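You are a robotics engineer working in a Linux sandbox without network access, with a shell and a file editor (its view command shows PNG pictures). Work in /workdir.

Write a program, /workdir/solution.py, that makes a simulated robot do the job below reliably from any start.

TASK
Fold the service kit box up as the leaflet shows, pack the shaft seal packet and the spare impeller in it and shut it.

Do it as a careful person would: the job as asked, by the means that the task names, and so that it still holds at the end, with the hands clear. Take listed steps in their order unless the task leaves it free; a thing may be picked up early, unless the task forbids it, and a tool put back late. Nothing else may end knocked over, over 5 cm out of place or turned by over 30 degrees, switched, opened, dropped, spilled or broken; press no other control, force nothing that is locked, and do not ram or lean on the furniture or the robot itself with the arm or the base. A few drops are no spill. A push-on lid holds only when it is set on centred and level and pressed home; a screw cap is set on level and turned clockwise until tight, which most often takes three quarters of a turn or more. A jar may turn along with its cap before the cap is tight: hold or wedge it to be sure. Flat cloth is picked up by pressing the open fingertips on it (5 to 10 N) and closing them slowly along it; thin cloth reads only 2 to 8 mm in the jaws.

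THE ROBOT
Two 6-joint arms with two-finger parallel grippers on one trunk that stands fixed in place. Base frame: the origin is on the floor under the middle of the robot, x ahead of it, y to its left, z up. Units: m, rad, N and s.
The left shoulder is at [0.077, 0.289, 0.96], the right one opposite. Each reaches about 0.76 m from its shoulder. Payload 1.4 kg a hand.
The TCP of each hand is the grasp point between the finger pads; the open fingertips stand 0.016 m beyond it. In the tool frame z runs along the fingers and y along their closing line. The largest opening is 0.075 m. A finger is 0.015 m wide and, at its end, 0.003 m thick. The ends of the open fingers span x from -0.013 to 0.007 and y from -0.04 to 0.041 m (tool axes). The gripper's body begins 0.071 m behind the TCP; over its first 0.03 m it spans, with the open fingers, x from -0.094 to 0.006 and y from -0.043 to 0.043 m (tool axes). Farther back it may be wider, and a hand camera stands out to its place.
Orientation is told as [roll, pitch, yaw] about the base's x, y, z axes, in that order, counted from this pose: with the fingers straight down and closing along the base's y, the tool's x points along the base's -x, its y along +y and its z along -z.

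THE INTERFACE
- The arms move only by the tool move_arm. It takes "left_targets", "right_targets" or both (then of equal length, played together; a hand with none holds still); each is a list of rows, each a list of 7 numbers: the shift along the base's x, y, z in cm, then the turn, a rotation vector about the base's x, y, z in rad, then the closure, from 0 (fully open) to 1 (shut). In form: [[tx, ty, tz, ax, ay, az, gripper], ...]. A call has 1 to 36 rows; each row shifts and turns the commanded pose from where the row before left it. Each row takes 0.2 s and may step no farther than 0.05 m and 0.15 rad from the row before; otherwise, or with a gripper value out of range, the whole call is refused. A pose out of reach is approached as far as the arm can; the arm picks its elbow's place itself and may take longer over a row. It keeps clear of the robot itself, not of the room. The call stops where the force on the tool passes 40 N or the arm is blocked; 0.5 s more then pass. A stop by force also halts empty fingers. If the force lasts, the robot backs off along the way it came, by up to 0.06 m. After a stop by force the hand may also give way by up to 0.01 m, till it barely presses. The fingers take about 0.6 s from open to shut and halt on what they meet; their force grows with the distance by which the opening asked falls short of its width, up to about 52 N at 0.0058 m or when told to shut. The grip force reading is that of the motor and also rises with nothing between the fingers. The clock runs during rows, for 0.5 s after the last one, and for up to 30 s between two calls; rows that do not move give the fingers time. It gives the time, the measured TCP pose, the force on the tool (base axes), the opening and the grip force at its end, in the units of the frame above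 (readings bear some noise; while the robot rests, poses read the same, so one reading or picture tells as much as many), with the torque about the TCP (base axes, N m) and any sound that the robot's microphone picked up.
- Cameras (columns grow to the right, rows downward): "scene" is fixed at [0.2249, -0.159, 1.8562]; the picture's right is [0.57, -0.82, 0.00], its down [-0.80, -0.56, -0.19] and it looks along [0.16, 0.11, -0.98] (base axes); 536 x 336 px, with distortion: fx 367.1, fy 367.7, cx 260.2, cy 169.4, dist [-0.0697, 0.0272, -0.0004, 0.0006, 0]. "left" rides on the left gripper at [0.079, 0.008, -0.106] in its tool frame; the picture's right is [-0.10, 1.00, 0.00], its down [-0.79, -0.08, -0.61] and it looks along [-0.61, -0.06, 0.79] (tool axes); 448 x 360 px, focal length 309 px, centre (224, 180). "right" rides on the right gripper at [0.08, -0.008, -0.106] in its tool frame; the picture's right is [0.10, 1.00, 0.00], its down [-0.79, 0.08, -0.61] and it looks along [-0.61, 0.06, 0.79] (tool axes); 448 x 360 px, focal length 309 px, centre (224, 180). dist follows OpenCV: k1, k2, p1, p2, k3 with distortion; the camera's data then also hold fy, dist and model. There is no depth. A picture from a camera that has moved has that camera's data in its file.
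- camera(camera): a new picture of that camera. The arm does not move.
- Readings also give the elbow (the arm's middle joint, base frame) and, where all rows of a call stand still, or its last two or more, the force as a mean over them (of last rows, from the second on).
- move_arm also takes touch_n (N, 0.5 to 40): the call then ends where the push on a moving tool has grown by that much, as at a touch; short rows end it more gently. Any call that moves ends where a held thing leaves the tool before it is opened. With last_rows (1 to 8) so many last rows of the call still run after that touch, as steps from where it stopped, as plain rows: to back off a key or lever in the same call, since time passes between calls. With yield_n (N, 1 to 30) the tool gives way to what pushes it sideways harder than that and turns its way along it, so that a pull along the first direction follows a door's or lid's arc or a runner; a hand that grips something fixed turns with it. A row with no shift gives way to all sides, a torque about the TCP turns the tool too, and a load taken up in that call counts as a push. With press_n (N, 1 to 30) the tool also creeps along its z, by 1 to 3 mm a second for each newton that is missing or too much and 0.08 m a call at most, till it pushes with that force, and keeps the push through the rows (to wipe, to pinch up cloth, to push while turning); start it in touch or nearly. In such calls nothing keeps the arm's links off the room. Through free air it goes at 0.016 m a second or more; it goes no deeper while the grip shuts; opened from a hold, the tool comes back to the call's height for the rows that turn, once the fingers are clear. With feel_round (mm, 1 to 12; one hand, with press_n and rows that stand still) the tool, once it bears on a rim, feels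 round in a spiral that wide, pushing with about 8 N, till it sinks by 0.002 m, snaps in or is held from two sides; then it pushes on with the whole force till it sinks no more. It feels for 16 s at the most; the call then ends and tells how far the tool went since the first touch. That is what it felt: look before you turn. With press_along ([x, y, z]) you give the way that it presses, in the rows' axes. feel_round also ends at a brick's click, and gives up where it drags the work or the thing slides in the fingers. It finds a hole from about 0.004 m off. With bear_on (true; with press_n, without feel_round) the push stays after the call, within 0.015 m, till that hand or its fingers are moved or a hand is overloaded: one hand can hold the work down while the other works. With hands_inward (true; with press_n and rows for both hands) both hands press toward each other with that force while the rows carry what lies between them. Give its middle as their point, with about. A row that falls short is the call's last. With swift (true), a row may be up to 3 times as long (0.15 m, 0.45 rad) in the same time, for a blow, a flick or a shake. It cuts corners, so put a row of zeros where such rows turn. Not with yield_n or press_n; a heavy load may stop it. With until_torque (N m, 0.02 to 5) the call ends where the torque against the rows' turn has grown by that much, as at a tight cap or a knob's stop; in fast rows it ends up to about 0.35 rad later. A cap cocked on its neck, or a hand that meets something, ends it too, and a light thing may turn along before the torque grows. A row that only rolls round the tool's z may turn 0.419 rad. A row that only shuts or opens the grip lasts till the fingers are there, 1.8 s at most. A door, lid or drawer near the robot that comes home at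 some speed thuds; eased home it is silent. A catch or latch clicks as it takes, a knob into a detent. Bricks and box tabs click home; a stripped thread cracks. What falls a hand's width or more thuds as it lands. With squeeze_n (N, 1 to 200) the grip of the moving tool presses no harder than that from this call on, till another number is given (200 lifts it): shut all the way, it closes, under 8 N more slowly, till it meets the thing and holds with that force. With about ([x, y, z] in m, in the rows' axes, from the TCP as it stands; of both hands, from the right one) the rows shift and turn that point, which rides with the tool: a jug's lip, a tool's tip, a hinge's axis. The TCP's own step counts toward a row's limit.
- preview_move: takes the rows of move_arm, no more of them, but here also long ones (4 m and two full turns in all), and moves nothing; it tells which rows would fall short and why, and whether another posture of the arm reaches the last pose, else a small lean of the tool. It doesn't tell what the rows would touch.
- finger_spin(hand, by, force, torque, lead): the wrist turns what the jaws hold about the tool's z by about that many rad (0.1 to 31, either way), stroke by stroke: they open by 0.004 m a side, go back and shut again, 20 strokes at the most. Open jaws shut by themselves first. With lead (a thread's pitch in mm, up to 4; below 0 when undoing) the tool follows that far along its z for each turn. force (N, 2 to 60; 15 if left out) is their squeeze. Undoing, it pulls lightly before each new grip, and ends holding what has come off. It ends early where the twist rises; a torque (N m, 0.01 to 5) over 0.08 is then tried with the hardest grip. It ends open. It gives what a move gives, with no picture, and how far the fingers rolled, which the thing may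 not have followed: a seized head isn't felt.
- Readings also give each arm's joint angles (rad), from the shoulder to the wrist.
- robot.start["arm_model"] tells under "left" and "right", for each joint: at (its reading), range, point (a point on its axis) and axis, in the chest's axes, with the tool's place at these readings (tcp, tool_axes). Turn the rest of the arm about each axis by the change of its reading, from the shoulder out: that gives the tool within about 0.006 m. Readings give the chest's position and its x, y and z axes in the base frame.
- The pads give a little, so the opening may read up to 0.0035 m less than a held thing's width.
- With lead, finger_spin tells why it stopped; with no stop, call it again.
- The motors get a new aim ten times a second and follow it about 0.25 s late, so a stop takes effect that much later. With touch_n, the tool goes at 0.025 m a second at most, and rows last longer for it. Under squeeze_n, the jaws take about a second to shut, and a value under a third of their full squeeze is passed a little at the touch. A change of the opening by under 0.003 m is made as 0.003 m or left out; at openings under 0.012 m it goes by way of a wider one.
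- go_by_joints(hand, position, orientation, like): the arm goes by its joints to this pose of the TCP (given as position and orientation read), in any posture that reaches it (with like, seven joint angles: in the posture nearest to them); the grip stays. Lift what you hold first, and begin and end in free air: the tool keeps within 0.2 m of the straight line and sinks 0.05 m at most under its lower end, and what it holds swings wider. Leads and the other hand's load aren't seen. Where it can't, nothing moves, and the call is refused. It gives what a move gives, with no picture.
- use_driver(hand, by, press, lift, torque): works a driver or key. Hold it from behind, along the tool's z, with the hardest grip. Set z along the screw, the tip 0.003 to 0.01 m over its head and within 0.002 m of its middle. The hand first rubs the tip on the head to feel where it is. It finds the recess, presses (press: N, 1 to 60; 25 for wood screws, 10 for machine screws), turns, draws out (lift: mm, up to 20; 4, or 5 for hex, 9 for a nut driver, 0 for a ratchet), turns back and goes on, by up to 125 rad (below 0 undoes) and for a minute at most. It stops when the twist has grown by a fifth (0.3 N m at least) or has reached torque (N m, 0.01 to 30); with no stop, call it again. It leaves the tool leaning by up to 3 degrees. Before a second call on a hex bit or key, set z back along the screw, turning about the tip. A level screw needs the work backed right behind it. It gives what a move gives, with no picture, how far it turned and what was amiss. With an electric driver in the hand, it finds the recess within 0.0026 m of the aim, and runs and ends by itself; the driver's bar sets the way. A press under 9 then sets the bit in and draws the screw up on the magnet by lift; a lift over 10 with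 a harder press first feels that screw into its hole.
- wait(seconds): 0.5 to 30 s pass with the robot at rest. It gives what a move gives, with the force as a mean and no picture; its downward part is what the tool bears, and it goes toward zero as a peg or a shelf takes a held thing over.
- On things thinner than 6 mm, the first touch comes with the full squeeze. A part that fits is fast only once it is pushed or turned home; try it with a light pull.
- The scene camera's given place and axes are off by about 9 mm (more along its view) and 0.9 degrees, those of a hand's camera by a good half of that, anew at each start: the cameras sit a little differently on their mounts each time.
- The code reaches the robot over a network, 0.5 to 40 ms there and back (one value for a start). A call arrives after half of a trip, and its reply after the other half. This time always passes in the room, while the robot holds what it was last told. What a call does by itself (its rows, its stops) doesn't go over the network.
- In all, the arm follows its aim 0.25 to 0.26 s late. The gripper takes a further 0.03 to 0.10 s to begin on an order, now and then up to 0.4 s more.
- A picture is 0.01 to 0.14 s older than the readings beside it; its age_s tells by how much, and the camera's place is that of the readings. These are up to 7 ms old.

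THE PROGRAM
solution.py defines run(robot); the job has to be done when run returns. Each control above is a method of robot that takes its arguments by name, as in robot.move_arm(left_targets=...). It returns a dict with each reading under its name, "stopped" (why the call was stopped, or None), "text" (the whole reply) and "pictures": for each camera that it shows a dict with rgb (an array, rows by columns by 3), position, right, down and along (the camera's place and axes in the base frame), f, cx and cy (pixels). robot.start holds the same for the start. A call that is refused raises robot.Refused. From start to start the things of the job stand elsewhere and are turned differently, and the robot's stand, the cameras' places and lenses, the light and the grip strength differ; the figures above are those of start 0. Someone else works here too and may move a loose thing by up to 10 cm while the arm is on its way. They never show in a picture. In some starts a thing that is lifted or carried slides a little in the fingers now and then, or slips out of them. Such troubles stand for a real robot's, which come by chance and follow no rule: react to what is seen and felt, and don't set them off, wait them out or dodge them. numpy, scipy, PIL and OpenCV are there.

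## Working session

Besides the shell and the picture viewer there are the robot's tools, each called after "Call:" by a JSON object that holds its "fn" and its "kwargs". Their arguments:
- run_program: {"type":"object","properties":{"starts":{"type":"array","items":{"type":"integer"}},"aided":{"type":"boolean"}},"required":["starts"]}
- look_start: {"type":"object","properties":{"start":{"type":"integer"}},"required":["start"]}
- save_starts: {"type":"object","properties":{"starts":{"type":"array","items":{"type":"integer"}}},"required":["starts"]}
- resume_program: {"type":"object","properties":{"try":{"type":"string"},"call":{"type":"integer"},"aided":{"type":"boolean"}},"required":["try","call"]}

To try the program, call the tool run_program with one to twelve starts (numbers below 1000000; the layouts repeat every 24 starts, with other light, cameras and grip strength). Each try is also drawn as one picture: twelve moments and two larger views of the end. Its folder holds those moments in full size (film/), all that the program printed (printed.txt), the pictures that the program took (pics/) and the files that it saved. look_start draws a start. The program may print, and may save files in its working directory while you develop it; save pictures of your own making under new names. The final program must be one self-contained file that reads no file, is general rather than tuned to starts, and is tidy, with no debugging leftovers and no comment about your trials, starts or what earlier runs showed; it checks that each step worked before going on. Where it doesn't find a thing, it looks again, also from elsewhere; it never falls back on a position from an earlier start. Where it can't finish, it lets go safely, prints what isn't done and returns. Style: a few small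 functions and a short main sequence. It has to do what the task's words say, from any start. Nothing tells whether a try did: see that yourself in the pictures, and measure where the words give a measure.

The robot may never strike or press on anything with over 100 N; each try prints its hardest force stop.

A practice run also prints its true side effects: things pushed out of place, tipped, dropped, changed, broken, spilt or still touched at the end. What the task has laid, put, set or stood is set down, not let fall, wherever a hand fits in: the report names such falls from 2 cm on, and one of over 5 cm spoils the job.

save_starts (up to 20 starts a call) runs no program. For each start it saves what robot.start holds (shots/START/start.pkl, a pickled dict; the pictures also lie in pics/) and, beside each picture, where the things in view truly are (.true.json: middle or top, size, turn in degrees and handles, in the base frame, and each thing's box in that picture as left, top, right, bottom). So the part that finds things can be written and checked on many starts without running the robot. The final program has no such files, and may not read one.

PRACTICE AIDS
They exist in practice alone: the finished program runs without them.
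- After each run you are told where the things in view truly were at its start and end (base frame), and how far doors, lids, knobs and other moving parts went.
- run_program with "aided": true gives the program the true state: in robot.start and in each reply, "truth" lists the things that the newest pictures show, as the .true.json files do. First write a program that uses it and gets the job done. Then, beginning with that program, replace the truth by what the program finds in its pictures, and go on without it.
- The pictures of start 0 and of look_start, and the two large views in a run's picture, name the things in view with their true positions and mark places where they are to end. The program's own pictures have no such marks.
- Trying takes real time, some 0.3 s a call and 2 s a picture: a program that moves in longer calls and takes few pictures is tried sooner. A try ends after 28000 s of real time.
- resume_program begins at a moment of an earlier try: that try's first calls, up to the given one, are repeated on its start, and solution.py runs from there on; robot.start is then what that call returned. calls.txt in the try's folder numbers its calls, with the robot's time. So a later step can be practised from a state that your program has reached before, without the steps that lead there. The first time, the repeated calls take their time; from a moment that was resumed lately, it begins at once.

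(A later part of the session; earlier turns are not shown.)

```bash
cd /workdir; sed -n 1,360p dev/p3.py
```

```text
from p2 import *
from collections import namedtuple
from itertools import product
from scipy.spatial.distance import cdist
HOLD = 18
MOST_GIVE = 118.0
SHUT = 1.0

# ---------------------------------------------------------------- choosing postures

POSE_SCALE = vec(14, 14, 4)
READY = {"left": vec(245, 420, 930), "right": vec(300, -330, 930)}


def rate(rig, name, tips, axes, force, opening=OPEN):
    """How well an arm follows each path (1 is comfortable, below 0 impossible), and where its balls pass.

    The robot's own guards watch the commanded posture, which a press leads far beyond the true one: both count.
    """
    shoulder = rig.arms[name].shoulder
    joints, margin = rig.joints_for(name, tips, axes)
    tcp, R, joint_axes, points = chain(shoulder, joints)
    lever = np.cross(joint_axes, (tcp + R @ TIP)[..., None, :] - points)
    lag = np.sum(lever * (force @ rig.axes.T)[..., None, :], -1) / STIFFNESS
    lag /= np.maximum(np.linalg.norm(np.sum(lever * lag[..., None], -2), axis=-1, keepdims=True) / MOST_GIVE, 1)
    margin = np.min([margin, 0.03 + np.minimum(joints + lag - JOINT_LOW, JOINT_HIGH - joints - lag).min(-1),
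                     5 * (0.25 - np.abs(lag).max(-1))], 0)
    joints = np.concatenate([joints, joints + lag], -2)
    balls = balls_of(shoulder, joints, np.tile(np.broadcast_to(opening, len(force)), 2)[:, None, None])
    camera = balls[..., :margin.shape[-1], 6, 2].min(-1) - TABLE - 45
    worst = np.min([margin.min(-1) / 0.15, rig.room(balls).min(-1) / 20, camera / 20], 0)
    return np.minimum(worst, 1) - 0.1 * np.abs(joints[..., 5]).max(-1), balls


def clearance(points, tips, axes, opening):
    """Distance from a hand in each pose to the nearest of the points."""
    local = np.einsum("...ki,...ij->...kj", points - tips[..., None, :], axes)
    x, y, back = local[..., 0], np.abs(local[..., 1]) - opening / 2, -local[..., 2]
    fingers = np.max([-back, x - 7, (-x - 6 - 1.1 * back) / 1.5, -x - 96, (y - 3 - 0.5 * back) / 1.1, y - 58], 0)
    return np.minimum(fingers, np.linalg.norm(local + TIP - BALLS[6], axis=-1) - 35).min(-1)


def postures(leans, step):
    """Tool axes with the fingers leaning in all directions and the camera on all sides, and their lean."""
    choices = list(product(leans, range(0, 360, step), range(0, 360, step)))
    return np.array([leaning(toward, lean) @ upright(side) for lean, toward, side in choices]), np.array(choices)[:, 0]


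def level_postures(leans, step):
    """Tool axes with both fingertips at one height, and their lean."""
    choices = list(product(leans, range(0, 360, step)))
    return np.array([leaning(side, lean) @ upright(side) for lean, side in choices]), np.abs(choices)[:, 0]


PUSH_AXES, PUSH_LEAN = postures((8, 18, 28, 38), 30)


def panel_frame(rig, name, **angles):
    """Rotation and shift of a panel in the box frame, with some creases set to other angles."""
    values = [angles.get(n, rig.belief.angle(n)) for n in NAMES]
    rotations, shifts = fold_up(np.zeros(3), 0, values)[:2]
    return (rotations, shifts) if name is None else (rotations[NAMES.index(name)], shifts[NAMES.index(name)])


def raised_card(rig, *states, skip=None):
    """Outline points of the card that stand above the table, now and in the states to come."""
    points, kept = [], np.array(NAMES)[EDGE_PANEL] != skip
    for angles in ({},) + states:
        rotations, shifts = panel_frame(rig, None, **angles)
        points.append((np.einsum("nij,nj->ni", rotations[EDGE_PANEL], EDGE_POINT) + shifts[EDGE_PANEL])[kept][::3])
    points = np.concatenate(points)
    return np.r_[points[points[:, 2] > 12], [-1000 * Z]]


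# ways for one hand to keep the box still: fingertip places, tool axes, costs, the downward force, and the jaws' opening
Holds = namedtuple("Holds", "tips axes cost press opening")


def pins(rig, places, *states, opening=OPEN):
    """The fingertips press the card down: apart, they keep it from turning too; shut, they need less room."""
    axes, lean = level_postures(range(-36, 37, 12), 15) if opening == OPEN else postures((10, 22, 34), 30)
    tips, axes, lean = np.repeat(places, len(axes), 0), np.tile(axes, (len(places), 1, 1)), np.tile(lean, len(places))
    room = clearance(raised_card(rig, *states), tips, axes, opening)
    return Holds(tips + 6 * np.abs(axes[:, 2, :1]) * Z, axes, lean / 150 + np.maximum(1.5 - room / 6, 0), HOLD, opening)


def grips(rig, panels=("side+", "side-"), press=0, *states):
    """The jaws take a raised side wall or wing from above."""
    tips, axes, cost = [], [], []
    for panel in panels:
        card, flap = raised_card(rig, *states, skip=panel), FLAPS[panel]
        for slide, side, lean in product(np.linspace(-1.2, 1.2, 6) * flap.slides[-1], (90, 270), range(-30, 41, 10)):
            tips.append(flap.crease + slide * Y + (flap.length - 27) * Z)
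            axes.append(leaning(side, -lean) @ upright(side))
            cost.append(abs(lean) / 150 + max(2 - clearance(card, tips[-1], axes[-1], 50) / 5, 0))
    return Holds(np.array(tips), np.array(axes), np.array(cost), press, 0)


def hold_cost(rig, holds):
    """The holds' own costs, and those of pressing where the table does not back the card."""
    spread = holds.opening / 2 * holds.axes[:, :, 1]
    return holds.cost + holds.press / 300 * (rig.overhang(holds.tips + spread) + rig.overhang(holds.tips - spread))


def best_of(scores, places, count):
    """The highest scores in each neighbourhood of places."""
    group = np.unique(np.round(places / 20), axis=0, return_inverse=True)[1].ravel()
    order = np.argsort(-scores)
    return np.concatenate([order[group[order] == g][:count] for g in range(group.max() + 1)])


def gaps(postures, path):
    """For each posture of one arm, the least distance from it to the other arm along a path."""
    distance = cdist(postures.reshape(-1, 3), path.reshape(-1, 3)).reshape(len(postures), len(RADII), -1, len(RADII))
    return (distance.min(2) - RADII - RADII[:, None]).min((1, 2))


def share_out(rig, tips, axes, force, opening, cost, holds):
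    """Pick the working hand and one of its paths, and the other hand's hold."""
    best = (-np.inf,)
    for name in HANDS:
        work, a = rate(rig, name, tips, axes, force, opening)
        hold, b = rate(rig, other(name), holds.tips[:, None] + [0 * Z, 70 * Z], np.stack([holds.axes] * 2, 1),
                       np.array([-holds.press * Z, 0 * Z]), vec(holds.opening, OPEN))
        work, hold = work - cost, hold - rig.vary(hold_cost(rig, holds))
        shortlist = best_of(hold, holds.tips, 30)
        for i in sorted(best_of(work, tips[:, 1], 20), key=lambda i: -work[i]):
            twist = np.abs(np.cross(tips[i] - holds.tips[shortlist, None], force)[..., 2]).max(-1) * (holds.opening > 0)
            total = work[i] + hold[shortlist] - np.maximum(twist - 75 - 3 * holds.opening, 0) / 200
            j, total = shortlist[total > best[0]], total[total > best[0]]
            if len(j):
                gap = np.minimum(*(gaps(b[j, 2 * k], half) for k, half in enumerate(np.split(a[i], 2))))
                total += np.minimum(gap / 10 - 2.3, 0)
                k = total.argmax()
                best = max(best, (total[k], name, i, j[k], (work[i], hold[j[k]], gap[k])))
    return best


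# ---------------------------------------------------------------- holding and moving the box

def lift_off(rig, name):
    """Let go and raise the hand."""
    arm = rig.arms[name]
    if arm.width == 0:
        rig.to(name, force=0 * Z)
        rig.jaws(name, min(arm.opening + 30, OPEN))
        rig.play(may_slip=True)
    rig.to(name, force=0 * Z)
    arm.point = TIP
    p = rig.at(name, commanded=True)[0]
    rig.to(name, p + max(np.clip(150 - p[2], 0, 30), 90 - p[2]) * Z, speed=100)


def withdraw(rig, *names):
    """Take the hands to their own sides."""
    for name in names:
        if np.linalg.norm(rig.arms[name].pose()[0] - READY[name]) > 25:
            lift_off(rig, name)
            rig.travel(name, rig.local(READY[name]), rig.axes.T @ leaning(0, 15) @ upright(180), width=OPEN)
            rig.play(may_slip=True)
        if name in rig.adrift:
            rig.resync(name)


def hover(rig, name, tip, axes, width=OPEN):
    rig.arms[name].point = TIP
    rig.travel(name, tip, axes, width)
    rig.stay(name)
    rig.play()


def peer(rig, place, distance, sides, hands=HANDS):
    """Hover near a place, with a camera on one of its sides and turned toward it. Returns the hand."""
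    choices = list(product(sides, (0, 12, 24)))
    tips = np.array([place + distance * heading(side) for side, _ in choices])
    axes = np.array([leaning(side, -lean) @ upright(side) for side, lean in choices])
    scores = []
    for name in hands:
        score, balls = rate(rig, name, tips[:, None], axes[:, None], np.zeros((1, 3)))
        gap = gaps(balls[:, 0], rig.arms[other(name)].balls())
        scores.append(score + np.minimum(gap / 10 - 3, 0) - np.array(choices)[:, 1] / 100)
    hand, i = np.unravel_index(rig.vary(np.array(scores)).argmax(), np.shape(scores))
    print("peer", hands[hand], round(scores[hand][i], 2), np.array(choices[i]))
    hover(rig, hands[hand], tips[i], axes[i])
    return hands[hand]


def approach(rig, name, tip, axes):
    """Hover at a place in the box frame and see exactly where the box is, from elsewhere if need be."""
    origin = rig.origin
    for view in range(3):
        if view < 2:
            hover(rig, name, tip + 70 * view * Z, axes)
        else:
            peer(rig, vec(0, 30, 170), 60, range(0, 360, 30), (name,))
        share = rig.look(name)
        print("look", name, round(share, 2))
        if share > 0.55:
            break
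    else:
        raise Stuck("the box's outline is not to be seen")
    if np.linalg.norm(rig.origin - origin) > 35:
        raise Stuck("the box is not where it was")
    if view:
        hover(rig, name, tip, axes)


def take_hold(rig, name, holds, j):
    place = holds.tips[j]
    approach(rig, name, place + 80 * Z, holds.axes[j])
    if holds.opening == 0:
        rig.to(name, place + 45 * Z, width=50, speed=100)
        rig.to(name, place)
        rig.play()
        if not nip(rig, name, 25):
            raise Stuck("a wall was missed")
    else:
        rig.jaws(name, holds.opening)
        rig.to(name, place + 14 * Z, speed=100)
        rig.to(name, place, speed=25)
    rig.to(name, force=-min(holds.press, MOST_GIVE / rig.arms[name].give(Z)) * Z)
    rig.play()
    rig.debug("hold", name)


def find_box_again(rig):
    belief = rig.belief
    place, yaw, agrees = rig.overview("scene").find_box(belief.origin, belief.x[3] + np.arange(-40, 41, 2), belief.angles, 160)
    print("again", place, yaw, round(agrees, 2))
    if agrees > 0.7 and np.linalg.norm((vec(*place[:2], yaw) - belief.pose) / POSE_SCALE) > 2:
        belief.place_box(place, yaw)
        rig.use_box_frame()
    belief.loosen(6, 2)


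def way_to(rig, pose):
    """The shift in the box frame and the turn that lead to a pose."""
    return rig.local(vec(*pose[:2], rig.origin[2])), pose[2] - rig.belief.x[3]


def slide_box(rig, pose, holds):
    """Take the box by a wall and slide it over the table to a pose, or as far toward it as one hand can go."""
    stages, best = [(0, 70), (0, 0), (0.5, 0), (1, 0), (1, 70)], (-np.inf,)
    for share, name in product((1, 0.7, 0.5, 0.3), HANDS):
        shift, twist = (share * part for part in way_to(rig, pose))
        tips = np.stack([holds.tips @ turn(Z, u * twist).T + u * shift + up * Z for u, up in stages], 1)
        axes = np.stack([turn(Z, u * twist) @ holds.axes for u, _ in stages], 1)
        score = rate(rig, name, tips, axes, np.zeros((5, 3)))[0] - rig.vary(holds.cost) + share / 2
        if score.max() > best[0]:
            best = score.max(), name, score.argmax(), shift, twist, tips
    score, name, j, shift, twist, tips = best
    print("slide", name, round(score, 2), holds.tips[j], shift, round(twist))
    take_hold(rig, name, holds, j)
    p0, R0 = rig.at(name)
    count = int(max(np.linalg.norm(tips[j, 3] - tips[j, 1]) / 10, abs(twist) / 3)) + 1
    for u in np.arange(1, count + 1) / count:
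        T = turn(Z, u * twist)
        rig.to(name, T @ holds.tips[j] + u * shift + 2 * Z, T @ holds.axes[j])
    rig.stay(name)
    rig.play()
    rig.debug("slid", name)
    p1, R1 = rig.at(name)
    turned = logm(R1 @ R0.T)[2] / DEG
    rig.belief.x[:2] += (rig.axes @ (p1 - turn(Z, turned) @ p0))[:2]
    rig.belief.x[3] += turned
    rig.belief.loosen(8, 4)
    rig.use_box_frame()
    lift_off(rig, name)
    rig.to(name, rig.at(name, commanded=True)[0] + 25 * Z, width=OPEN)
    rig.stay(name, 3)
    rig.play()
    share = rig.look(name)
    print("look", round(share, 2))
    withdraw(rig, name)


DRAG_PLACES = np.array([[x, y, CARD] for x in (-60, 0, 60) for y in (-160, -105, -50, 0, 50, 105, 160, 240)]
                       + [[x, y, CARD] for x in (-112, 112) for y in (-50, 0, 50)])


def drag_blank(rig, pose, press=9):
    """Slide and turn the flat blank under the fingertips of both hands."""
    shift, twist = way_to(rig, pose)

    def moved(places, u):
        return places @ turn(Z, u * twist).T + u * shift

    stages = [(0, 70), (0, 0), (0.5, 0), (1, 0), (1, 70)]
    axes, lean = postures((5, 15, 25), 45)
    tips = np.stack([moved(DRAG_PLACES, u) + up * Z for u, up in stages], 1)
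    force = np.array([-press * Z * (up == 0) for _, up in stages])
    scores, balls, picks = [], [], []
    for name in HANDS:
        score, passed = rate(rig, name, np.repeat(tips[:, None], len(axes), 1),
                             np.broadcast_to(axes[:, None], (len(tips), len(axes), 5, 3, 3)), force, 0)
        picks.append((score - lean / 100).argmax(1))
        scores.append(rig.vary((score - lean / 100).max(1)) - rig.overhang(tips).max(1) / 8)
        balls.append(passed[np.arange(len(tips)), picks[-1]])
    gap = (np.linalg.norm(balls[0][:, None, :, :, None] - balls[1][:, :, None], axis=-1) - RADII - RADII[:, None]).min((2, 3, 4))
    total = (scores[0][:, None] + scores[1] + np.minimum(gap / 12 - 3, 0)
             + np.minimum(cdist(DRAG_PLACES, DRAG_PLACES) / 300, 1))
    pair = np.unravel_index(total.argmax(), total.shape)
    print("drag", total[pair], DRAG_PLACES[list(pair)].ravel(), gap[pair])
    places = dict(zip(HANDS, DRAG_PLACES[list(pair)]))
    for name, i, pick in zip(HANDS, pair, picks):
        approach(rig, name, places[name] + 70 * Z, axes[pick[i]])
    for name, place in places.items():
        rig.to(name, place + 14 * Z, width=1)
        rig.to(name, place, speed=25)
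        rig.to(name, force=-press * Z)
    rig.play()
    before = np.array([rig.at(name)[0] for name in HANDS])
    count = int(max(np.linalg.norm(moved(p, 1) - p) for p in before) / 10) + 1
    for u in np.arange(1, count + 1) / count:
        for name, place in zip(HANDS, before):
            drag = 0.35 * press * unit(moved(place, u + 0.01) - moved(place, u) + 1e-9)
            rig.to(name, moved(place, u), force=drag - press * Z, speed=200)
    for name in HANDS:
        rig.stay(name, 2)
    rig.play()
    after = np.array([rig.at(name)[0] for name in HANDS])
    rig.debug(f"dragged {(after - moved(before, 1)).ravel()}")
    for name in HANDS:
        rig.to(name, force=-press * Z)
        rig.to(name, force=np.zeros(3))
        rig.to(name, rig.at(name, commanded=True)[0] + 70 * Z, speed=100)
        rig.to(name, width=OPEN)
        rig.stay(name, 4)
    rig.play()
    turned = bearing((after[0] - after[1]) @ turn(Z, bearing(before[0] - before[1])))
    rig.belief.place_box(rig.origin + rig.axes @ (after - before @ turn(Z, turned).T).mean(0), rig.belief.x[3] + turned)
    shares = [rig.look(name) for name in HANDS]
    print("looks", np.round(shares, 2).tolist())
    withdraw(rig, *HANDS)


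# ---------------------------------------------------------------- folding

# where a point of the hand is to be, the tool axes, the jaws' opening, that point, the way it pushes, and its force
Station = namedtuple("Station", "place axes opening point normal force")


def team_up(rig, choices, route, cost, holds):
    """Hold the box with one hand and bring the other over the start of the best route. Returns hand and choice."""
    def above(station):
        return station._replace(place=station.place * [1, 1, 0] + max(80, station.place[2] + 40) * Z, opening=OPEN, force=0 * Z)

    routes = [[above(r[0]), *r, above(r[-2])] for r in (route(*choice) for choice in choices)]
    tips = np.array([[s.place + s.axes @ (TIP - s.point) for s in r] for r in routes])
    axes = np.array([[s.axes for s in r] for r in routes])
    score, name, i, j, parts = share_out(rig, tips, axes, np.array([s.force for s in routes[0]]),
                                         np.array([s.opening for s in routes[0]]), rig.vary(cost), holds)
    print(name, np.array(parts), choices[i], "hold", holds.tips[j], holds.axes[j, :, 2] * 10, holds.axes[j, :, 0] * 10)
    take_hold(rig, other(name), holds, j)
    rig.belief.loosen(2, 1.5)
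    approach(rig, name, tips[i, 0], axes[i, 0])
    rig.vantage = tips[i, -1], axes[i, -1]
    return name, choices[i]
```

```bash
cd /workdir; sed -n 360,700p dev/p3.py
```

```text
def measure(rig, name, panel):
    """Read a crease's angle in this hand's picture. Returns the share of the box's outline that agrees."""
    picture = rig.picture(name)
    rig.belief.loosen(3, 1)
    rig.belief.expect(panel, rig.overview(name, picture).find_angle(rig.belief, panel), 6)
    coarse = rig.belief.angle(panel)
    share = rig.look(name, picture)
    print("measure", panel, coarse, round(share, 2), round(rig.belief.angle(panel)))
    return share


def inspect(rig, name, panel, expected, least):
    """Check a crease from above the finished work, and withdraw both hands."""
    rig.belief.expect(panel, expected, 6)
    lift_off(rig, name)
    hover(rig, name, *rig.vantage)
    measure(rig, name, panel)
    withdraw(rig, name, other(name))
    if rig.belief.angle(panel) < least:
        raise Stuck(f"the {panel} does not stay folded")


def review(rig, panel):
    """Look along a crease and return its angle."""
    R, t = panel_frame(rig, panel)
    _, _, axis, outline = PANELS[panel]
    middle, axis = R @ vec(*np.mean(outline, 0), 0) + t, R @ axis
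    above = middle * [1, 1, 0] + 140 * Z
    if abs(axis[2]) > 0.7:
        name = peer(rig, above, 0, range(0, 360, 30))
    else:
        name = peer(rig, above, 125, bearing(axis) + vec(-15, 0, 15, 165, 180, 195))
    measure(rig, name, panel)
    withdraw(rig, name, other(name))
    return rig.belief.angle(panel)


def sweep(rig, routes, rows_held=15):
    """Lead each hand through its stations.

    A soft arm only keeps to its path if it is led by the card's resistance, so that push is corrected on the way.
    """
    more = {name: np.zeros(3) for name in routes}
    for k, stations in enumerate(zip(*(route + route[-1:] * 2 for route in routes.values()))):
        for name, s in zip(routes, stations):
            rig.arms[name].point = s.point
            rig.to(name, s.place, s.axes, s.force + more[name], s.opening, speed=40)
            rig.stay(name)
        rig.play(may_slip=True)
        for name, s in zip(routes, stations):
            error = (s.place - rig.at(name)[0]) * (k > 0)
            more[name] += error / vec(11, 11, 8) if s.normal is None else error @ s.normal * s.normal / 10
            more[name] *= min(1, 3 / max(np.linalg.norm(more[name]), 1e-6))
            rig.debug(f"swept {s.place} {more[name]}", name)
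    rig.stay(name, rows_held)
    rig.play()
    rig.debug("held", name)


def slack_start(stations):
    return [stations[0]._replace(force=0 * Z)] + stations[1:]


def back_off(rig, name, stations):
    for s in stations[::-1]:
        rig.arms[name].point = s.point
        rig.to(name, s.place, s.axes, 0 * Z, s.opening)


def set_after(held):
    """The angle to which a crease springs back."""
    return 0.635 * held - 6


def jaws_across(out, side, lean, tilt):
    """Tool axes with the jaws closing across a crease; the fingers lean along it and tilt toward the free edge."""
    along = np.cross(out, Z)
    return turn(along, tilt) @ turn(out, lean) @ upright(bearing(along) + side)


def finger(out, axes, opening):
    """The fingertip that lies farther along `out`, in the tool frame."""
    return TIP + np.sign(out @ axes[:, 1]) * opening / 2 * Y


# a point on its crease, the direction to its free edge, its length, the force that bends it there, places along it
Flap = namedtuple("Flap", "crease out length bend slides")
FLAPS = {"flap": Flap(FLAP * Y, Y, 44.7, 4.2, (-35, 0, 35)),
         "front": Flap(-END * Y, -Y, 109.2, 2.3, (-12, 0, 12)), "top": Flap(-129.6 * Y, -Y, 56.2, 4, (-12, 0, 12))}
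for _m, _tag in ((1, "+"), (-1, "-")):
    FLAPS["side" + _tag] = Flap(_m * SIDE * X, _m * X, 53.5, 3.7, (-40, -20, 0, 20, 40))
    FLAPS["wing" + _tag] = Flap(_m * WING * X + 215 * Y, _m * X, 45.5, 3.7, (-18, 0, 18))
EDGE_PUSH = 8.3


def hook_choices(flap):
    """Places along the crease, sides for the camera, leans and tilts, with their costs."""
    choices = list(product(flap.slides, (0, 180), range(-24, 25, 6), (-8, -18, -28)))
    return choices, [(lean / 35) ** 2 + abs(slide) / 300 + tilt / 100 for slide, _, lean, tilt in choices]


def hook_route(flap, angles, slide, side, lean, tilt):
    """The outer finger at the flat flap's edge, and then behind the flap at each of the angles."""
    crease, out, length, bend, _ = flap
    crease = crease + slide * np.abs(np.cross(out, Z)) + 6 * abs(np.sin(lean * DEG)) * Z
    axes = jaws_across(out, side, lean, -7)
    stations = [Station(crease + length * out, axes, OPEN, finger(out, axes, OPEN), -out, -3 * Z - EDGE_PUSH * out)]
    for angle in angles:
        now, opening = np.interp(angle, (70, 125), (-7, tilt)), np.interp(angle, (60, 100), (OPEN, 26))
        T, axes = turn(np.cross(out, Z), angle), jaws_across(out, side, lean, now)
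        overlap = np.interp(angle, (35, 55, 85, 100, 135), (11, 8, 13, 13, 9))
        place = T @ (length * out - CARD / 2 * Z - overlap * turn(np.cross(out, Z), max(90 - angle + now, 0)) @ out)
        place[2] = max(2, place[2] + CARD / 2)
        stations.append(Station(crease + place, axes, opening, finger(out, axes, opening), T @ Z if angle < 50 else None,
                                bend * T @ (Z - np.interp(angle, (35, 70), (1, 0)) * out)))
    return stations


def lift_edge(rig, name, flap, edge, axes):
    """Press a finger's pad against a flat flap's edge and carry the edge up by friction. Tells whether it came."""
    holder, out = other(name), flap.out
    held, press = rig.arms[holder].force @ rig.axes, min(EDGE_PUSH, 3 * flap.bend)
    rig.to(name, edge + 9 * out + 16 * Z, axes, speed=100)
    rig.stay(name)
    rig.to(name, edge + 9 * out, speed=25)
    rig.to(name, force=-4 * Z)
    rig.to(name, edge, force=-4 * Z - 6 * out, speed=15)
    rig.to(holder, force=held + 2 * out)
    rig.stay(name, 2)
    rig.play()
    rig.debug("at edge", name)
    crease = rig.at(name)[0] * [1, 1, 0] + edge[2] * Z - flap.length * out
    rig.to(name, force=-2 * Z - press * out)
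    rig.to(holder, force=held + (press - 4.5) * out)
    for angle in np.r_[0:21:1.5, 21:40:3]:
        T = turn(np.cross(out, Z), angle)
        rig.to(name, crease + flap.length * T @ out, force=T @ (flap.bend * min(0.08 + angle / 16.5, 1) * Z - press * out))
    rig.stay(name, 15)
    rig.play()
    rig.debug("lifted", name)
    came = np.linalg.norm(rig.at(name)[0] - rig.at(name, commanded=True)[0]) < 4.6 * press
    rig.to(name, force=np.zeros(3))
    rig.to(holder, force=held)
    rig.to(name, crease + (flap.length + 12) * out + 38 * Z)
    return came


def lift_flap(rig, name, flap, choice, angle):
    """Raise a flap's edge far enough for a finger to get behind it, and put the finger there."""
    edge, = hook_route(flap, (), *choice)
    rig.arms[name].point = edge.point
    if angle > 35:
        rig.to(name, edge.place + 12 * flap.out + 75 * Z)
    elif not any(lift_edge(rig, name, flap, edge.place, jaws_across(flap.out, *choice[1:3], tilt))
                 for tilt in (-7, -4, -10, -6, -3, -12)):
        raise Stuck("a flap could not be lifted")
    rig.to(name, edge.place + 12 * flap.out + 2 * Z, edge.axes)
    rig.play(); rig.debug("released", name)


def bear_down(rig, name, station, depth):
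    """Press ever harder till the finger has sunk by the given depth, and hold it there."""
    way = unit(station.force / np.linalg.norm(station.force) - Z)
    rig.to(name, force=8 * way)
    rig.stay(name, 3)
    rig.play()
    start, force, sunk = rig.at(name)[0], 8, 0
    for _ in range(25):
        force = np.clip(force + np.clip((depth - sunk) / 4, -1, 1.5), 8, 20)
        rig.to(name, start + sunk * unit(station.force), force=force * way)
        rig.stay(name)
        rig.play()
        sunk = (rig.at(name)[0] - start) @ unit(station.force)
        rig.debug(f"bear {force:.1f} {sunk:.1f}", name)
        if sunk > depth - 1:
            break
    rig.to(name, force=(force - 3) * way)
    rig.stay(name, 15)
    rig.play()
    rig.debug("held", name)


def fold_flap(rig, panel, holds, over, least):
    """Lift a flap's edge, hook the finger behind it, carry it past upright and hold it till the crease has set."""
    if rig.retries and review(rig, panel) > least + 2:
        return
    flap = FLAPS[panel]
    choices, cost = hook_choices(flap)
    name, choice = team_up(rig, choices, lambda *c: hook_route(flap, (60, min(100, over), over), *c), cost, holds)
    lift_flap(rig, name, flap, choice, rig.belief.angle(panel))
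    for child in NAMES:
        if PANELS[child][0] == panel:
            rig.belief.expect(child, -28 if "ear" in child else 24, 10)
    if panel.startswith(("side", "wing")):
        stations = hook_route(flap, np.linspace(15, 138, 13), *choice)[1:]
        sweep(rig, {name: slack_start(stations)}, 0)
        bear_down(rig, name, stations[-1], (10.5 if "side" in panel else 5) + 4 * (rig.belief.angle(panel) > 70))
    else:
        flap = flap._replace(length=min(flap.length, 97))
        stations = hook_route(flap, np.arange(over, 10, -11)[::-1], *choice)[1:]
        sweep(rig, {name: slack_start(stations)})
    back_off(rig, name, stations[5:])
    inspect(rig, name, panel, set_after(over), least)


BASE_PLACES = np.array([[x, y, CARD] for x in range(-40, 41, 20) for y in range(-60, 61, 20)])
LID_PLACES = np.array([[x, y, CARD] for x in range(-60, 61, 20) for y in (165, 185, 210, 235)])
WING_HOLDS = np.array([[x, y, CARD] for x in (10, -10, -30) for y in (197, 215, 233)])


def nip(rig, name, squeeze=20):
    """Shut the jaws and tell whether they hold a single sheet of card."""
    rig.jaws(name, 0)
    rig.play(squeeze_n=squeeze)
    rig.debug("nipped", name)
    return 1 < rig.arms[name].opening < 4.5


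def fold_ear(rig, m, n, holds):
    """Take an ear by its upper edge, swing it in past square and hold it till its crease has set."""
    wall, panel = "side" + "+-"[m < 0], ("front" if n < 0 else "back") + " ear" + "+-"[m < 0]

    def route(side, lean, early, count=5):
        stations = []
        for k, angle in enumerate(np.linspace(rig.belief.angle(panel) + early, 148, count)):
            R, t = panel_frame(rig, panel, **{panel: angle, wall: min(rig.belief.angle(wall), 88)})
            toward = bearing(n * R[:, 1])
            stations.append(Station(R @ vec(m * 126, n * (EAR + 37), CARD / 2) + t,
                                    leaning(toward, lean) @ upright(toward + side), 0 if k else 60, TIP, None, 0 * Z))
        return stations

    if rig.retries and review(rig, panel) > 85:
        return
    choices = list(product((0, 180), range(-24, 25, 6), (8, 22)))
    name, choice = team_up(rig, choices, route, [(lean / 40) ** 2 + early / 200 for _, lean, early in choices], holds)
    first, *stations = route(*choice, 18)
    rig.to(name, first.place + 25 * Z, first.axes, width=66)
    rig.to(name, first.place)
    rig.play()
    if not nip(rig, name):
        raise Stuck("the " + panel + " was missed")
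    for s in stations:
        rig.to(name, s.place, s.axes, 0.7 * Z)
    sweep(rig, {name: [stations[-1]._replace(force=0.7 * Z)] * 3}, 30)
    back_off(rig, name, stations[11:])
    inspect(rig, name, panel, set_after(148), 82)


FRONT_HOLDS = np.array([[x, y, CARD] for x in (-25, 0, 25) for y in (15, 30, 45, 55)])
RAISE_HOLDS = np.array([[x, y, CARD] for x in (-25, 0, 25) for y in (10, 25, 40)])
# the angles of the front wall, its top and its inner wall; how far along that the finger pushes; how hard ahead and down
ROLL = [(15, 10, 0, 52, 0, 0), (28, 10, 0, 44, 0, 0), (40, 10, 0, 38, 0.5, 0), (52, 10, 0, 32, 1.5, 0), (64, 12, 0, 28, 2, 0),
        (76, 15, 0, 26, 2.5, 0), (88, 20, 2, 26, 3, 0.5), (90, 32, 5, 26, 4, 2), (90, 46, 7, 26, 4, 4), (90, 60, 8, 26, 4, 6),
        (90, 74, 9, 26, 3, 7), (90, 88, 10, 26, 2, 8), (90, 90, 14, 28, 2, 8), (90, 90, 22, 30, 2, 8),
        (90, 90, 32, 32, 1, 7), (90, 90, 42, 35, 0, 7), (90, 90, 50, 39, 0, 6), (90, 90, 57, 43, 0, 5), (90, 90, 62, 46, 0, 4)]


def click_tabs(rig, name):
    """Pinch the rolled wall flat, wring the eased jaws down it till its tabs click, and press its top level."""
    arm = rig.arms[name]
    for squeeze in (15, 35, 45, 55):
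        if arm.opening > 10:
            rig.jaws(name, 0)
            rig.stay(name, 5)
            rig.play(may_slip=True, squeeze_n=squeeze)
            rig.debug("pinched", name)
    if arm.opening > 10:
        raise Stuck("the inner wall does not go down")
    arm.point, arm.aim, flat = TIP, arm.joints, arm.opening
    wall, axes = rig.at(name)[0] * [1, 1, 0], rig.at(name)[1]

    def pinch(width):
        rig.to(name, force=0 * Z)
        rig.jaws(name, 13)
        rig.to(name, wall + 16 * Z, axes, force=2 * Z)
        rig.play(may_slip=True, squeeze_n=200)
        rig.jaws(name, width)
        rig.stay(name, 4)
        rig.play(may_slip=True)
        rig.debug("eased", name)

    for ease in (0.8, 1.1, 0.6, 0.8, 1.4, 0.4):
        if rig.clicks < 2:
            pinch(flat + ease)
            rig.to(name, force=-15 * Z)
            for twist in (7, -7, 7, 0):
                rig.to(name, R=turn(Y, twist) @ axes)
            rig.play(may_slip=True)
            rig.debug("slid", name)
            pinch(flat - 1)
    rig.to(name, force=0 * Z)
    rig.jaws(name, 26)
    rig.play(may_slip=True, squeeze_n=30)
    rig.to(name, wall + 72 * Z)
    rig.jaws(name, 2)
    rig.to(name, wall + 57 * Z + Y, speed=25)
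    rig.to(name, force=-16 * Z)
    rig.stay(name, 15)
    rig.play()
    rig.debug("topped", name)
    if rig.clicks < 2:
        raise Stuck("the tabs did not click")


def roll_front(rig, holds):
    """Push the front wall upright, roll its inner wall over the ears and squeeze the two together till the tabs click."""
    def route(slide, side, lean, tilt, steps=[ROLL[k] for k in (0, 6, 11, -1)]):
        stations = []
        for front, top, inner, radius, ahead, down in steps:
            R, t = panel_frame(rig, "inner", front=front, top=top, inner=inner)
            place, normal = R @ vec(slide, -136.5 - radius, 0) + t, R[:, 2]
            axes = jaws_across(-Y, side, lean, -np.interp(top + inner, (90, 140), (tilt, 0)))
            opening = np.interp(top + inner, (100, 125), (58, place[1] + END + 6))
            back = np.array([[0, 0, 0], [0, 3, 0], [0, 7.5, -13]]) * [1, np.sign(axes[1, 1]), 1] @ axes.T
            stations.append(Station(place - (back @ normal).max() * normal, axes, opening, finger(Y, axes, opening),
                                    None, vec(0, ahead, -down)))
        return stations

    choices = list(product((-15, 0, 15), (0, 180), range(-24, 25, 6), (-10, 0, 10, 20)))
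    name, choice = team_up(rig, choices, route, [(lean / 35) ** 2 + abs(slide) / 300 - tilt / 50
                                                 for slide, _, lean, tilt in choices], holds)
    rig.jaws(name, 58)
    sweep(rig, {name: route(*choice, ROLL)}, 2)
    for panel in ("top", "inner"):
        rig.belief.expect(panel, 90, 20)
    rig.belief.expect("front", 90, 5)
    click_tabs(rig, name)
    withdraw(rig, name, other(name))
```

```bash
cd /workdir; cat dev/p4.py dev/p5.py
```

```text
from p3 import *

# ---------------------------------------------------------------- the packet and the impeller

LEANS = np.arange(-10, 46, 5)
PACKED = {"packet": vec(31, 3, CARD), "impeller": vec(-41, 3, CARD)}

# a hand, its place over the table, and how far its fingers lean ahead
VANTAGES = [("right", 350, -170, -5), ("right", 450, -170, 22), ("left", 450, 80, 22), ("right", 440, -40, 0),
            ("right", 500, -300, 15), ("left", 380, 150, 0)]


def see_item(rig, item, camera, within):
    """Look for an item on the table round its last known place, and tell whether it was seen."""
    overview = rig.overview(camera)
    allowed = ~grown(~rig.table, 2) & ~grown(rig.box_cells(overview.eye) | rig.leaflet, 2)
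    place, yaw, agrees = overview.find_item(item, rig.items[item][0], allowed, within)
    print("see", item, camera, place[:2], yaw, round(agrees, 2))
    if agrees > 0.6:
        rig.items[item] = place, yaw
    return agrees > 0.6


def look_down(rig, name, x, y, lean):
    """Take a hand to where its camera has a wide view of the table."""
    hover(rig, name, rig.local(vec(x, y, 920)), rig.axes.T @ leaning(0, lean) @ upright(180))


def find_item(rig, item):
    """Look from above, and then with each hand from several places."""
    withdraw(rig, *HANDS)
    if see_item(rig, item, "scene", 1000):
        return
    for name, *vantage in VANTAGES:
        look_down(rig, name, *vantage)
        seen = see_item(rig, item, name, 1000)
        withdraw(rig, name)
        if seen:
            return
    raise Stuck(f"the {item} is not to be seen")


def item_place(rig, item):
    return rig.local(rig.items[item][0]) * [1, 1, 0]


def free_room(rig, item, keep_clear):
    """For each grid cell, the distance to the table's edge or to whatever else is there."""
    others = [hull for n, pose in rig.items.items() if n != item for hull in item_hulls(n, *pose)]
    return distance_to(~rig.table | rig.leaflet | rig.box_cells() | silhouette(others) | keep_clear)


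def obstacles(rig, item):
    """Points of the raised card and of the other item's top, in the box frame."""
    others = [rig.local(item_hulls(n, *pose)[0]) for n, pose in rig.items.items() if n != item]
    return np.concatenate([raised_card(rig)] + [hull[hull[:, 2] > 8] for hull in others])


def grasp_paths(rig, item, name, places, sides):
    """For each place, camera side and lean: the fingertips' place, the tool axes, and a score for going down there."""
    axes = np.array([[leaning(side, -lean) @ upright(side) for lean in LEANS] for side in sides])
    tips = places[:, None, None] + 7 * axes[..., 2] / -axes[..., 2:, 2] + (7 + 6 * np.abs(axes[..., 2:, 0])) * Z
    axes = np.broadcast_to(axes, tips.shape + (3,))
    score = rate(rig, name, tips[..., None, :] + [0 * Z, 70 * Z], np.stack([axes] * 2, -3), np.zeros((2, 3)))[0]
    things = obstacles(rig, item)
    room = np.array([clearance(things, t, a, 66) for t, a in zip(tips, axes)])
    return tips, axes, score - np.abs(LEANS - 10) / 150 - np.maximum(1.5 - room / 4, 0)


def plan_carry(rig, item, goals, goal_sides, goal_cost):
    """The best hand, and its poses for picking up and for setting down, which share one lean."""
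    yaw = rig.items[item][1] - rig.belief.x[3]
    sides = (yaw, yaw + 180) if item == "packet" else range(0, 360, 15)
    best = (-np.inf,)
    for name in HANDS:
        *pick, first = grasp_paths(rig, item, name, item_place(rig, item)[None], sides)
        *put, second = grasp_paths(rig, item, name, goals, goal_sides)
        second = second - np.reshape(goal_cost, (-1, 1, 1))
        for k in range(len(LEANS)):
            i, j = (np.unravel_index(s[..., k].argmax(), s.shape[:2]) + (k,) for s in (first, second))
            score = min(first[i], second[j]) + 0.1 * (first[i] + second[j])
            if score > best[0]:
                best = score, name, [a[i] for a in pick], [a[j] for a in put]
    return best


def pick_up(rig, item, name, tip, axes):
    """Close the jaws on the item with the fingertips down on the table, and lift it a little."""
    rig.to(name, tip + 28 * Z, axes)
    rig.to(name, tip, force=-1.5 * Z, speed=40)
    rig.stay(name)
    rig.play()
    rig.debug("down", name)
    if rig.at(name)[0][2] > tip[2] + 9:
        raise Stuck(f"a finger came down on the {item}")
    rig.to(name, force=0 * Z)
    rig.jaws(name, 0)
    rig.play(squeeze_n=20)
    rig.debug("gripped", name)
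    if abs(rig.arms[name].opening - SIZES[item][1]) > 9:
        raise Stuck(f"the {item} is not in the jaws")
    rig.to(name, tip + 25 * Z)


def set_down(rig, item, name, tip, axes):
    """Lower the item till it bears, and let go. Tells whether it got all the way down."""
    rig.to(name, tip + 30 * Z, axes)
    rig.stay(name)
    rig.play()
    if rig.at(name)[0][2] < tip[2] + 38:
        rig.to(name, tip + 12 * Z)
        rig.to(name, tip, force=-2.5 * Z, speed=25)
        rig.stay(name, 2)
        rig.play()
    rig.debug("set", name)
    if abs(rig.arms[name].opening - SIZES[item][1]) > 9:
        raise Stuck(f"the {item} has slipped out")
    down = rig.at(name)[0][2] < tip[2] + 10
    rig.to(name, force=0 * Z)
    if down:
        rig.jaws(name, 66)
    rig.to(name, tip + (80 if down else 120) * Z)
    rig.play()
    return down


def close_in(rig, item, *goal):
    """Bring a hand over the item, going by its own camera. Returns the plan for carrying it, or None."""
    for _ in range(5):
        score, name, (tip, axes), put = plan_carry(rig, item, *goal)
        print("carry", item, name, round(score, 2), tip, axes[:, 2] * 10, put[0], put[1][:, 0] * 10)
        if score < 0.25:
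            return None
        rig.arms[name].point, over = TIP, tip + 20 * Z - 50 * axes[:, 2]
        if np.linalg.norm(rig.at(name)[0] - over) < 16 and np.linalg.norm(logm(rig.at(name)[1] @ axes.T)) < 0.4:
            return name, (tip, axes), put
        withdraw(rig, other(name))
        hover(rig, name, over, axes)
        if not see_item(rig, item, name, 130):
            find_item(rig, item)
    raise Stuck(f"the {item} could not be closed in on")


def carry(rig, item, goals, goal_sides, goal_cost=0):
    """Take an item to the best of the goals, low over the table. Tells whether any could be reached."""
    plan = close_in(rig, item, goals, goal_sides, goal_cost)
    if not plan:
        return False
    name, (tip, axes), (goal, put) = plan
    pick_up(rig, item, name, tip, axes)
    whence = rig.arms[name].pose()
    way, things = np.linspace(tip, goal, 30), obstacles(rig, item)
    heights = np.clip(22 + np.max(things[:, 2] * (cdist(way[:, :2], things[:, :2]) < 85), 1), 25, 73)
    rise = max(np.argmax(heights > 25) - 1, 0)
    rig.to(name, way[rise] + 25 * Z, speed=100)
    rig.to(name, way[rise] + heights.max() * Z)
    hover(rig, name, goal + heights.max() * Z, put, width=0)
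    for _ in range(3):
        if np.linalg.norm(goal) < SIDE:
            before = rig.origin
            share = rig.look(name)
            print("look", name, round(share, 2), rig.origin - before)
            rig.to(name, goal + 73 * Z, put)
        rig.debug("carried", name)
        if set_down(rig, item, name, goal, put):
            rig.items[item] = rig.origin + rig.axes @ (goal * [1, 1, 0]), rig.items[item][1] + logm(put @ axes.T)[2] / DEG
            return True
    tip, axes = rig.local(whence[0]), rig.axes.T @ whence[1]
    hover(rig, name, tip + 73 * Z, axes, width=0)
    set_down(rig, item, name, tip, axes)
    raise Stuck(f"the {item} could not be set down")


def draw_in(rig, item):
    """Press a fingertip on an item that is too far off to be gripped, and draw it nearer."""
    room, card, best = free_room(rig, item, False), rig.belief.outline()[::3], (-np.inf,)
    place, home = rig.items[item][0], rig.arms["right"].shoulder
    for name, roll, lean, toward, far in product(HANDS, (90, -90), (50, 56, 62, 68), range(-60, 61, 15), range(50, 211, 40)):
        path = place - np.linspace(0.3, 1, 6)[:, None] * far * heading(bearing(place - home) + toward)
        radial = bearing(place - rig.arms[name].shoulder)
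        axes = rig.axes.T @ leaning(radial, lean) @ upright(radial + roll)
        tips = rig.local(np.array([place, path[-1]])) + SIZES[item] * Z + axes @ (TIP - finger(-Z, axes, OPEN))
        score, balls = rate(rig, name, np.linspace(*tips, 4), np.array([axes] * 4), np.array([-5 * Z] * 4))
        gap = min((cdist(balls[:4].reshape(-1, 3), card).min(1) - np.tile(RADII, 4)).min() + 35, lookup(room, path).min())
        score -= lean / 200 + far / 1000 + max(np.linalg.norm((path[-1] - home)[:2]) - 515, 0) / 80 + max(50 - gap, 0) / 5
        if score > best[0]:
            best = score, name, axes, rig.local(path[-1]) - rig.local(place)
    score, name, axes, shift = best
    print("draw", item, name, round(score, 2), shift)
    rig.arms[name].point = finger(-Z, axes, OPEN)
    rig.travel(name, item_place(rig, item) + 75 * Z + 0.2 * shift, axes, width=OPEN)
    rig.stay(name)
    rig.play()
    before = item_place(rig, item)
    if see_item(rig, item, name, 130) and np.linalg.norm(item_place(rig, item) - before) < 35:
        top = item_place(rig, item) + SIZES[item] * Z
        rig.to(name, top + 25 * Z)
        rig.to(name, top, speed=30)
        rig.to(name, force=-5 * Z)
        rig.to(name, force=2 * unit(shift) - 5 * Z)
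        rig.to(name, top + shift, speed=40)
        rig.to(name, force=-5 * Z)
        rig.play()
        rig.debug("drawn", name)
    withdraw(rig, name)
    find_item(rig, item)


def put_aside(rig, item, keep_clear=False):
    """Take an item to a free spot that the right hand reaches with ease, or else draw it nearer."""
    for neighbour in set(rig.items) - {item}:
        see_item(rig, neighbour, "scene", 200)
    room, spots = free_room(rig, item, keep_clear)[::5, ::5], GRID[::5, ::5]
    cost = (np.maximum(np.linalg.norm((spots - rig.arms["right"].shoulder)[..., :2], axis=2) - 480, 0) / 200
            + np.linalg.norm(spots - rig.items[item][0], axis=2) / 1500 + np.maximum(62 - room, 0) / 25)
    best = np.argsort(cost, None)[:6]
    if not carry(rig, item, rig.local(spots.reshape(-1, 3)[best]) * [1, 1, 0], range(0, 360, 30), cost.flat[best] / 2):
        draw_in(rig, item)
    withdraw(rig, *HANDS)
    find_box_again(rig)


def lies_in_box(rig, item):
    name = peer(rig, PACKED[item] + 110 * Z, -10, (0, 150, 180, 210))
    picture = rig.picture(name)
    rig.belief.loosen(3, 1)
    share = rig.look(name, picture)
    floor = (np.abs(rig.local(GRID)[..., :2]) < (SIDE, END)).all(-1)
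    place, _, agrees = rig.overview(name, picture).find_item(item, rig.origin, floor, 80, on_card=True)
    print("inside", item, name, rig.local(place), round(agrees, 2), round(share, 2))
    withdraw(rig, name, other(name))
    return agrees > 0.35


def pack(rig, item):
    """Set an item down in the box, unless it has slipped into it already."""
    if not (rig.retries and lies_in_box(rig, item)):
        for _ in range(5):
            if carry(rig, item, PACKED[item][None], (0, 180)):
                break
            put_aside(rig, item)
        if not lies_in_box(rig, item):
            raise Stuck(f"the {item} is not in the box")
    del rig.items[item]
from p4 import *

# ---------------------------------------------------------------- the lid

LID_TORQUE, FLAP_TORQUE = 230.0, 190.0


def lift_lid(rig):
    """Take the lid by its raised flap and lift it, with the back wall, far enough for a finger to get behind it."""
    def route(slide, side, lean, backs=(0, 0, 30, 58)):
        stations = []
        for k, back in enumerate(backs):
            flap = rig.belief.angle("flap") + np.interp(back, (0, 58), (12, -8))
            R, t = panel_frame(rig, "flap", back=back, flap=flap)
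            stations.append(Station(R @ vec(slide, FLAP + 22, CARD / 2) + t, jaws_across(Y, side, lean, back + flap - 90),
                                    0 if k else 50, TIP, None, min(back / 12, 1.3) * turn(X, back) @ Z))
        return stations

    choices = list(product((-35, 0, 35), (0, 180), range(-24, 25, 6)))
    name, choice = team_up(rig, choices, route, [(lean / 35) ** 2 + abs(slide) / 300 for slide, _, lean in choices],
                           grips(rig, ("side+", "side-"), 8, {"back": 60}, {"back": 80}, {"back": 95}))
    first, *stations = route(*choice, np.r_[0, 4:59:6])
    rig.to(name, first.place - 30 * first.axes[:, 2], first.axes, width=first.opening)
    rig.to(name, first.place)
    rig.play()
    if not nip(rig, name):
        raise Stuck("the lid's flap was missed")
    for s in stations:
        rig.to(name, s.place, s.axes, s.force)
    rig.stay(name, 25)
    rig.play()
    rig.debug("held", name)
    back_off(rig, name, stations[5:])
    rig.jaws(name, 50)
    rig.to(name, stations[5].place + 50 * Z + 20 * Y)
    rig.play()
    rig.debug("lifted", name)
    rig.belief.expect("back", 20, 8)
    return name


def on_lid(rig, back, lid, radius, slide, axes, sliding=0.0):
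    """The shut fingers on the lid's outer face, some way from its crease, with the force that it takes to fold it."""
    R, t = panel_frame(rig, "lid", back=back, lid=lid)
    place = R @ vec(slide, LID + radius, 0) + t
    if back < 90:
        place = R @ vec(slide, FLAP, 0) + t - (FLAP - LID - radius) * Z
    torque = LID_TORQUE * max(min(lid / 14, 1), np.clip((back - 50) / 40, 0, 1) * radius / (radius + 53))
    return Station(place, axes, SHUT, TIP + 4 * np.sign(-axes[1, 1]) * Y, None, torque / radius * (R @ (Z - sliding * Y)))


def on_wall(side, slide, axes, force=0.0):
    """The shut fingers against the front wall (-1) or the back wall (1)."""
    return Station(vec(slide, side * (END + CARD / 2), 43), axes, SHUT, TIP - 4 * side * np.sign(axes[1, 1]) * Y,
                   -side * Y, -side * force * Y)


def on_flap(rig, lid, flap, slide, axes):
    """One finger on the flap's outer face, with the force that bends both it and the lid; the other is over the lid."""
    R, t = panel_frame(rig, "flap", back=90, lid=lid, flap=flap)
    across = FLAP_TORQUE * np.clip((flap - rig.belief.angle("flap")) / 42, 0, 1) / 28
    along = (np.interp(flap, (60, 64, 85, 95), (0, 200, 200, 250)) - across * (28 + 143 * np.cos(flap * DEG))) / (143 * np.sin(flap * DEG))
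    return Station(R @ vec(slide, FLAP + 29, 0) + t, axes, 40, finger(-Y, axes, 41), None, R @ vec(0, along, across))


def push_back_up(rig, name):
    """While the other hand still holds the box, push the back wall upright and hold it till its crease has set."""
    def route(slide, side, lean, tilt, backs=(30, 60, 90)):
        stations = [on_lid(rig, back, 0, 125, slide, jaws_across(Y, side, lean, tilt)) for back in backs]
        return [s._replace(force=1.3 * turn(X, back - 20) @ Z) for s, back in zip(stations, backs)]

    choice = best_route(rig, name, list(product((-35, 0, 35), (0, 180), range(-24, 25, 6), (-20, -27))), route)
    stations = route(*choice, np.r_[rig.belief.angle("back") - 2:90:7, 90])
    stations.append(stations[-1]._replace(place=stations[-1].place - 12 * Y))
    rig.arms[name].point = stations[0].point
    rig.travel(name, stations[0].place + 90 * Z + 40 * Y, stations[0].axes, SHUT)
    rig.to(name, stations[0].place + 30 * Y)
    sweep(rig, {name: slack_start(stations)}, 30)
    back_off(rig, name, stations[3:])
    rig.to(name, stations[3].place + 70 * Z)
    withdraw(rig, name, other(name))
    rig.belief.expect("back", 42, 6)


def best_route(rig, name, choices, route):
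    routes = [route(*choice) for choice in choices]
    score = rate(rig, name, np.array([[s.place for s in r] for r in routes]), np.array([[s.axes for s in r] for r in routes]),
                 np.array([s.force for s in routes[0]]), SHUT)[0] - [(c[2] / 35) ** 2 + abs(c[0]) / 300 for c in choices]
    print(name, round(score.max(), 2), choices[score.argmax()])
    return choices[score.argmax()]


# the angles of the back wall and the lid, and how far from the lid's crease the finger pushes
LOWER = [(42, 0, 125), (54, 0, 125), (64, 0, 125), (74, 0, 125), (83, 0, 125), (90, 0, 125), (90, 5, 112), (90, 12, 98),
         (90, 20, 85), (90, 28, 73), (90, 36, 63), (90, 43, 55), (90, 48, 50), (90, 54, 44)]
# the angles of the lid and its flap
TUCK = [(42, 54), (53, 56), (60, 62), (61, 70), (62, 78), (63, 86), (64, 94), (65, 101), (67, 105), (70, 105), (73, 103)]


def tuck_lid(rig):
    """One hand brings the lid down from behind and then backs the box, while the other tucks the flap in."""
    def rear_route(slide, side, lean, steps=[LOWER[k] for k in (0, 5, 9, -1)]):
        axes = jaws_across(Y, side, lean, -27)
        return [on_lid(rig, *step, slide, axes, 0.45) for step in steps] + [on_wall(1, slide, axes, 7)]

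    def front_route(slide, side, lean, steps=[TUCK[k] for k in (0, 8, -1)]):
        axes = jaws_across(-Y, side, lean, -30)
        return [on_wall(-1, slide, axes)] + [on_flap(rig, *step, slide, axes) for step in steps]

    rear, front = sorted(HANDS, key=lambda name: -rig.local(rig.arms[name].shoulder)[1])
    choices = list(product((-20, 0, 20), (0, 180), range(-24, 25, 6)))
    pushing, tucking = best_route(rig, rear, choices, rear_route), best_route(rig, front, choices, front_route)
    stop, start = front_route(*tucking)[0], rear_route(*pushing)[0]
    approach(rig, front, stop.place + 70 * Z - 30 * Y, stop.axes)
    approach(rig, rear, start.place + 90 * Z + 45 * Y, start.axes)
    (stop, *tuck), (*lower, backing) = front_route(*tucking, TUCK), rear_route(*pushing, LOWER)
    for name, s, behind in ((front, stop, -18 * Y), (rear, lower[0], 35 * Y)):
        rig.jaws(name, SHUT)
        rig.arms[name].point = s.point
        rig.to(name, s.place + behind)
    rig.play()
    sweep(rig, {rear: lower[:12], front: [stop._replace(force=-0.6 * (s.force @ Y) * Y) for s in lower[:12]]}, 0)
    rig.to(front, stop.place - 35 * Y, force=0 * Z)
    rig.to(front, vec(tucking[0], -115, 165))
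    rig.play()
    sweep(rig, {rear: lower[11:] + lower[-1:] * 2, front: tuck[:1] * 3 + tuck[1:3]}, 0)
    round_corner = [backing._replace(place=backing.place + offset, normal=None, force=0 * Z)
                    for offset in (vec(0, -25, 45), vec(0, 30, 40), vec(0, 30, 0), vec(0, 10, 0))]
    sweep(rig, {rear: round_corner + [backing._replace(force=-(s.force[1] + 0.5) * Y) for s in tuck[2:]],
                front: tuck[2:3] * 4 + tuck[2:]}, 0)
    rig.debug("tucked", front)
    rig.arms[front].point = finger(Y, stop.axes, 41)
    level = jaws_across(-Y, *tucking[1:], 3)
    rig.to(front, R=level, force=-4 * Z, width=56)
    rig.to(rear, force=-1.5 * Y)
    rig.play(may_slip=True)
    rig.debug("shifted", front)
    rig.arms[front].point = finger(Y, level, 57)
    rig.to(front, vec(tucking[0], -35, 55), force=-7 * Z, speed=20)
    rig.to(front, force=-13 * Z)
    rig.stay(front, 40)
    rig.play(may_slip=True)
    rig.debug("pressed", front)
    rig.to(rear, backing.place + 20 * Y, force=0 * Z)
    withdraw(rig, rear, front)


def lid_angle(rig):
    """The slope of the lid as seen from the side, 90 being level."""
    for panel in ("back", "lid", "flap", "wing+", "wing-"):
        rig.belief.expect(panel, 90, 2)
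    return review(rig, "lid") + rig.belief.angle("back") - 90


def press_lid(rig):
    holds = pins(rig, np.array([vec(x, -35, 60) for x in (-30, 0, 30)]), opening=SHUT)
    scores = np.array([rate(rig, name, holds.tips[:, None], holds.axes[:, None], -HOLD * Z[None])[0] for name in HANDS])
    hand, j = np.unravel_index(scores.argmax(), scores.shape)
    take_hold(rig, HANDS[hand], holds, j)
    rig.stay(HANDS[hand], 30)
    rig.play()
    withdraw(rig, HANDS[hand])


def shut_lid(rig):
    tuck_lid(rig)
    for _ in range(3):
        angle = lid_angle(rig)
        if angle > 85:
            return
        if angle < 65:
            for panel, rest in (("back", 52), ("lid", 52), ("flap", 45)):
                rig.belief.expect(panel, rest, 8)
            raise Stuck("the lid has sprung open")
        press_lid(rig)
    raise Stuck("the lid does not go right down")
```

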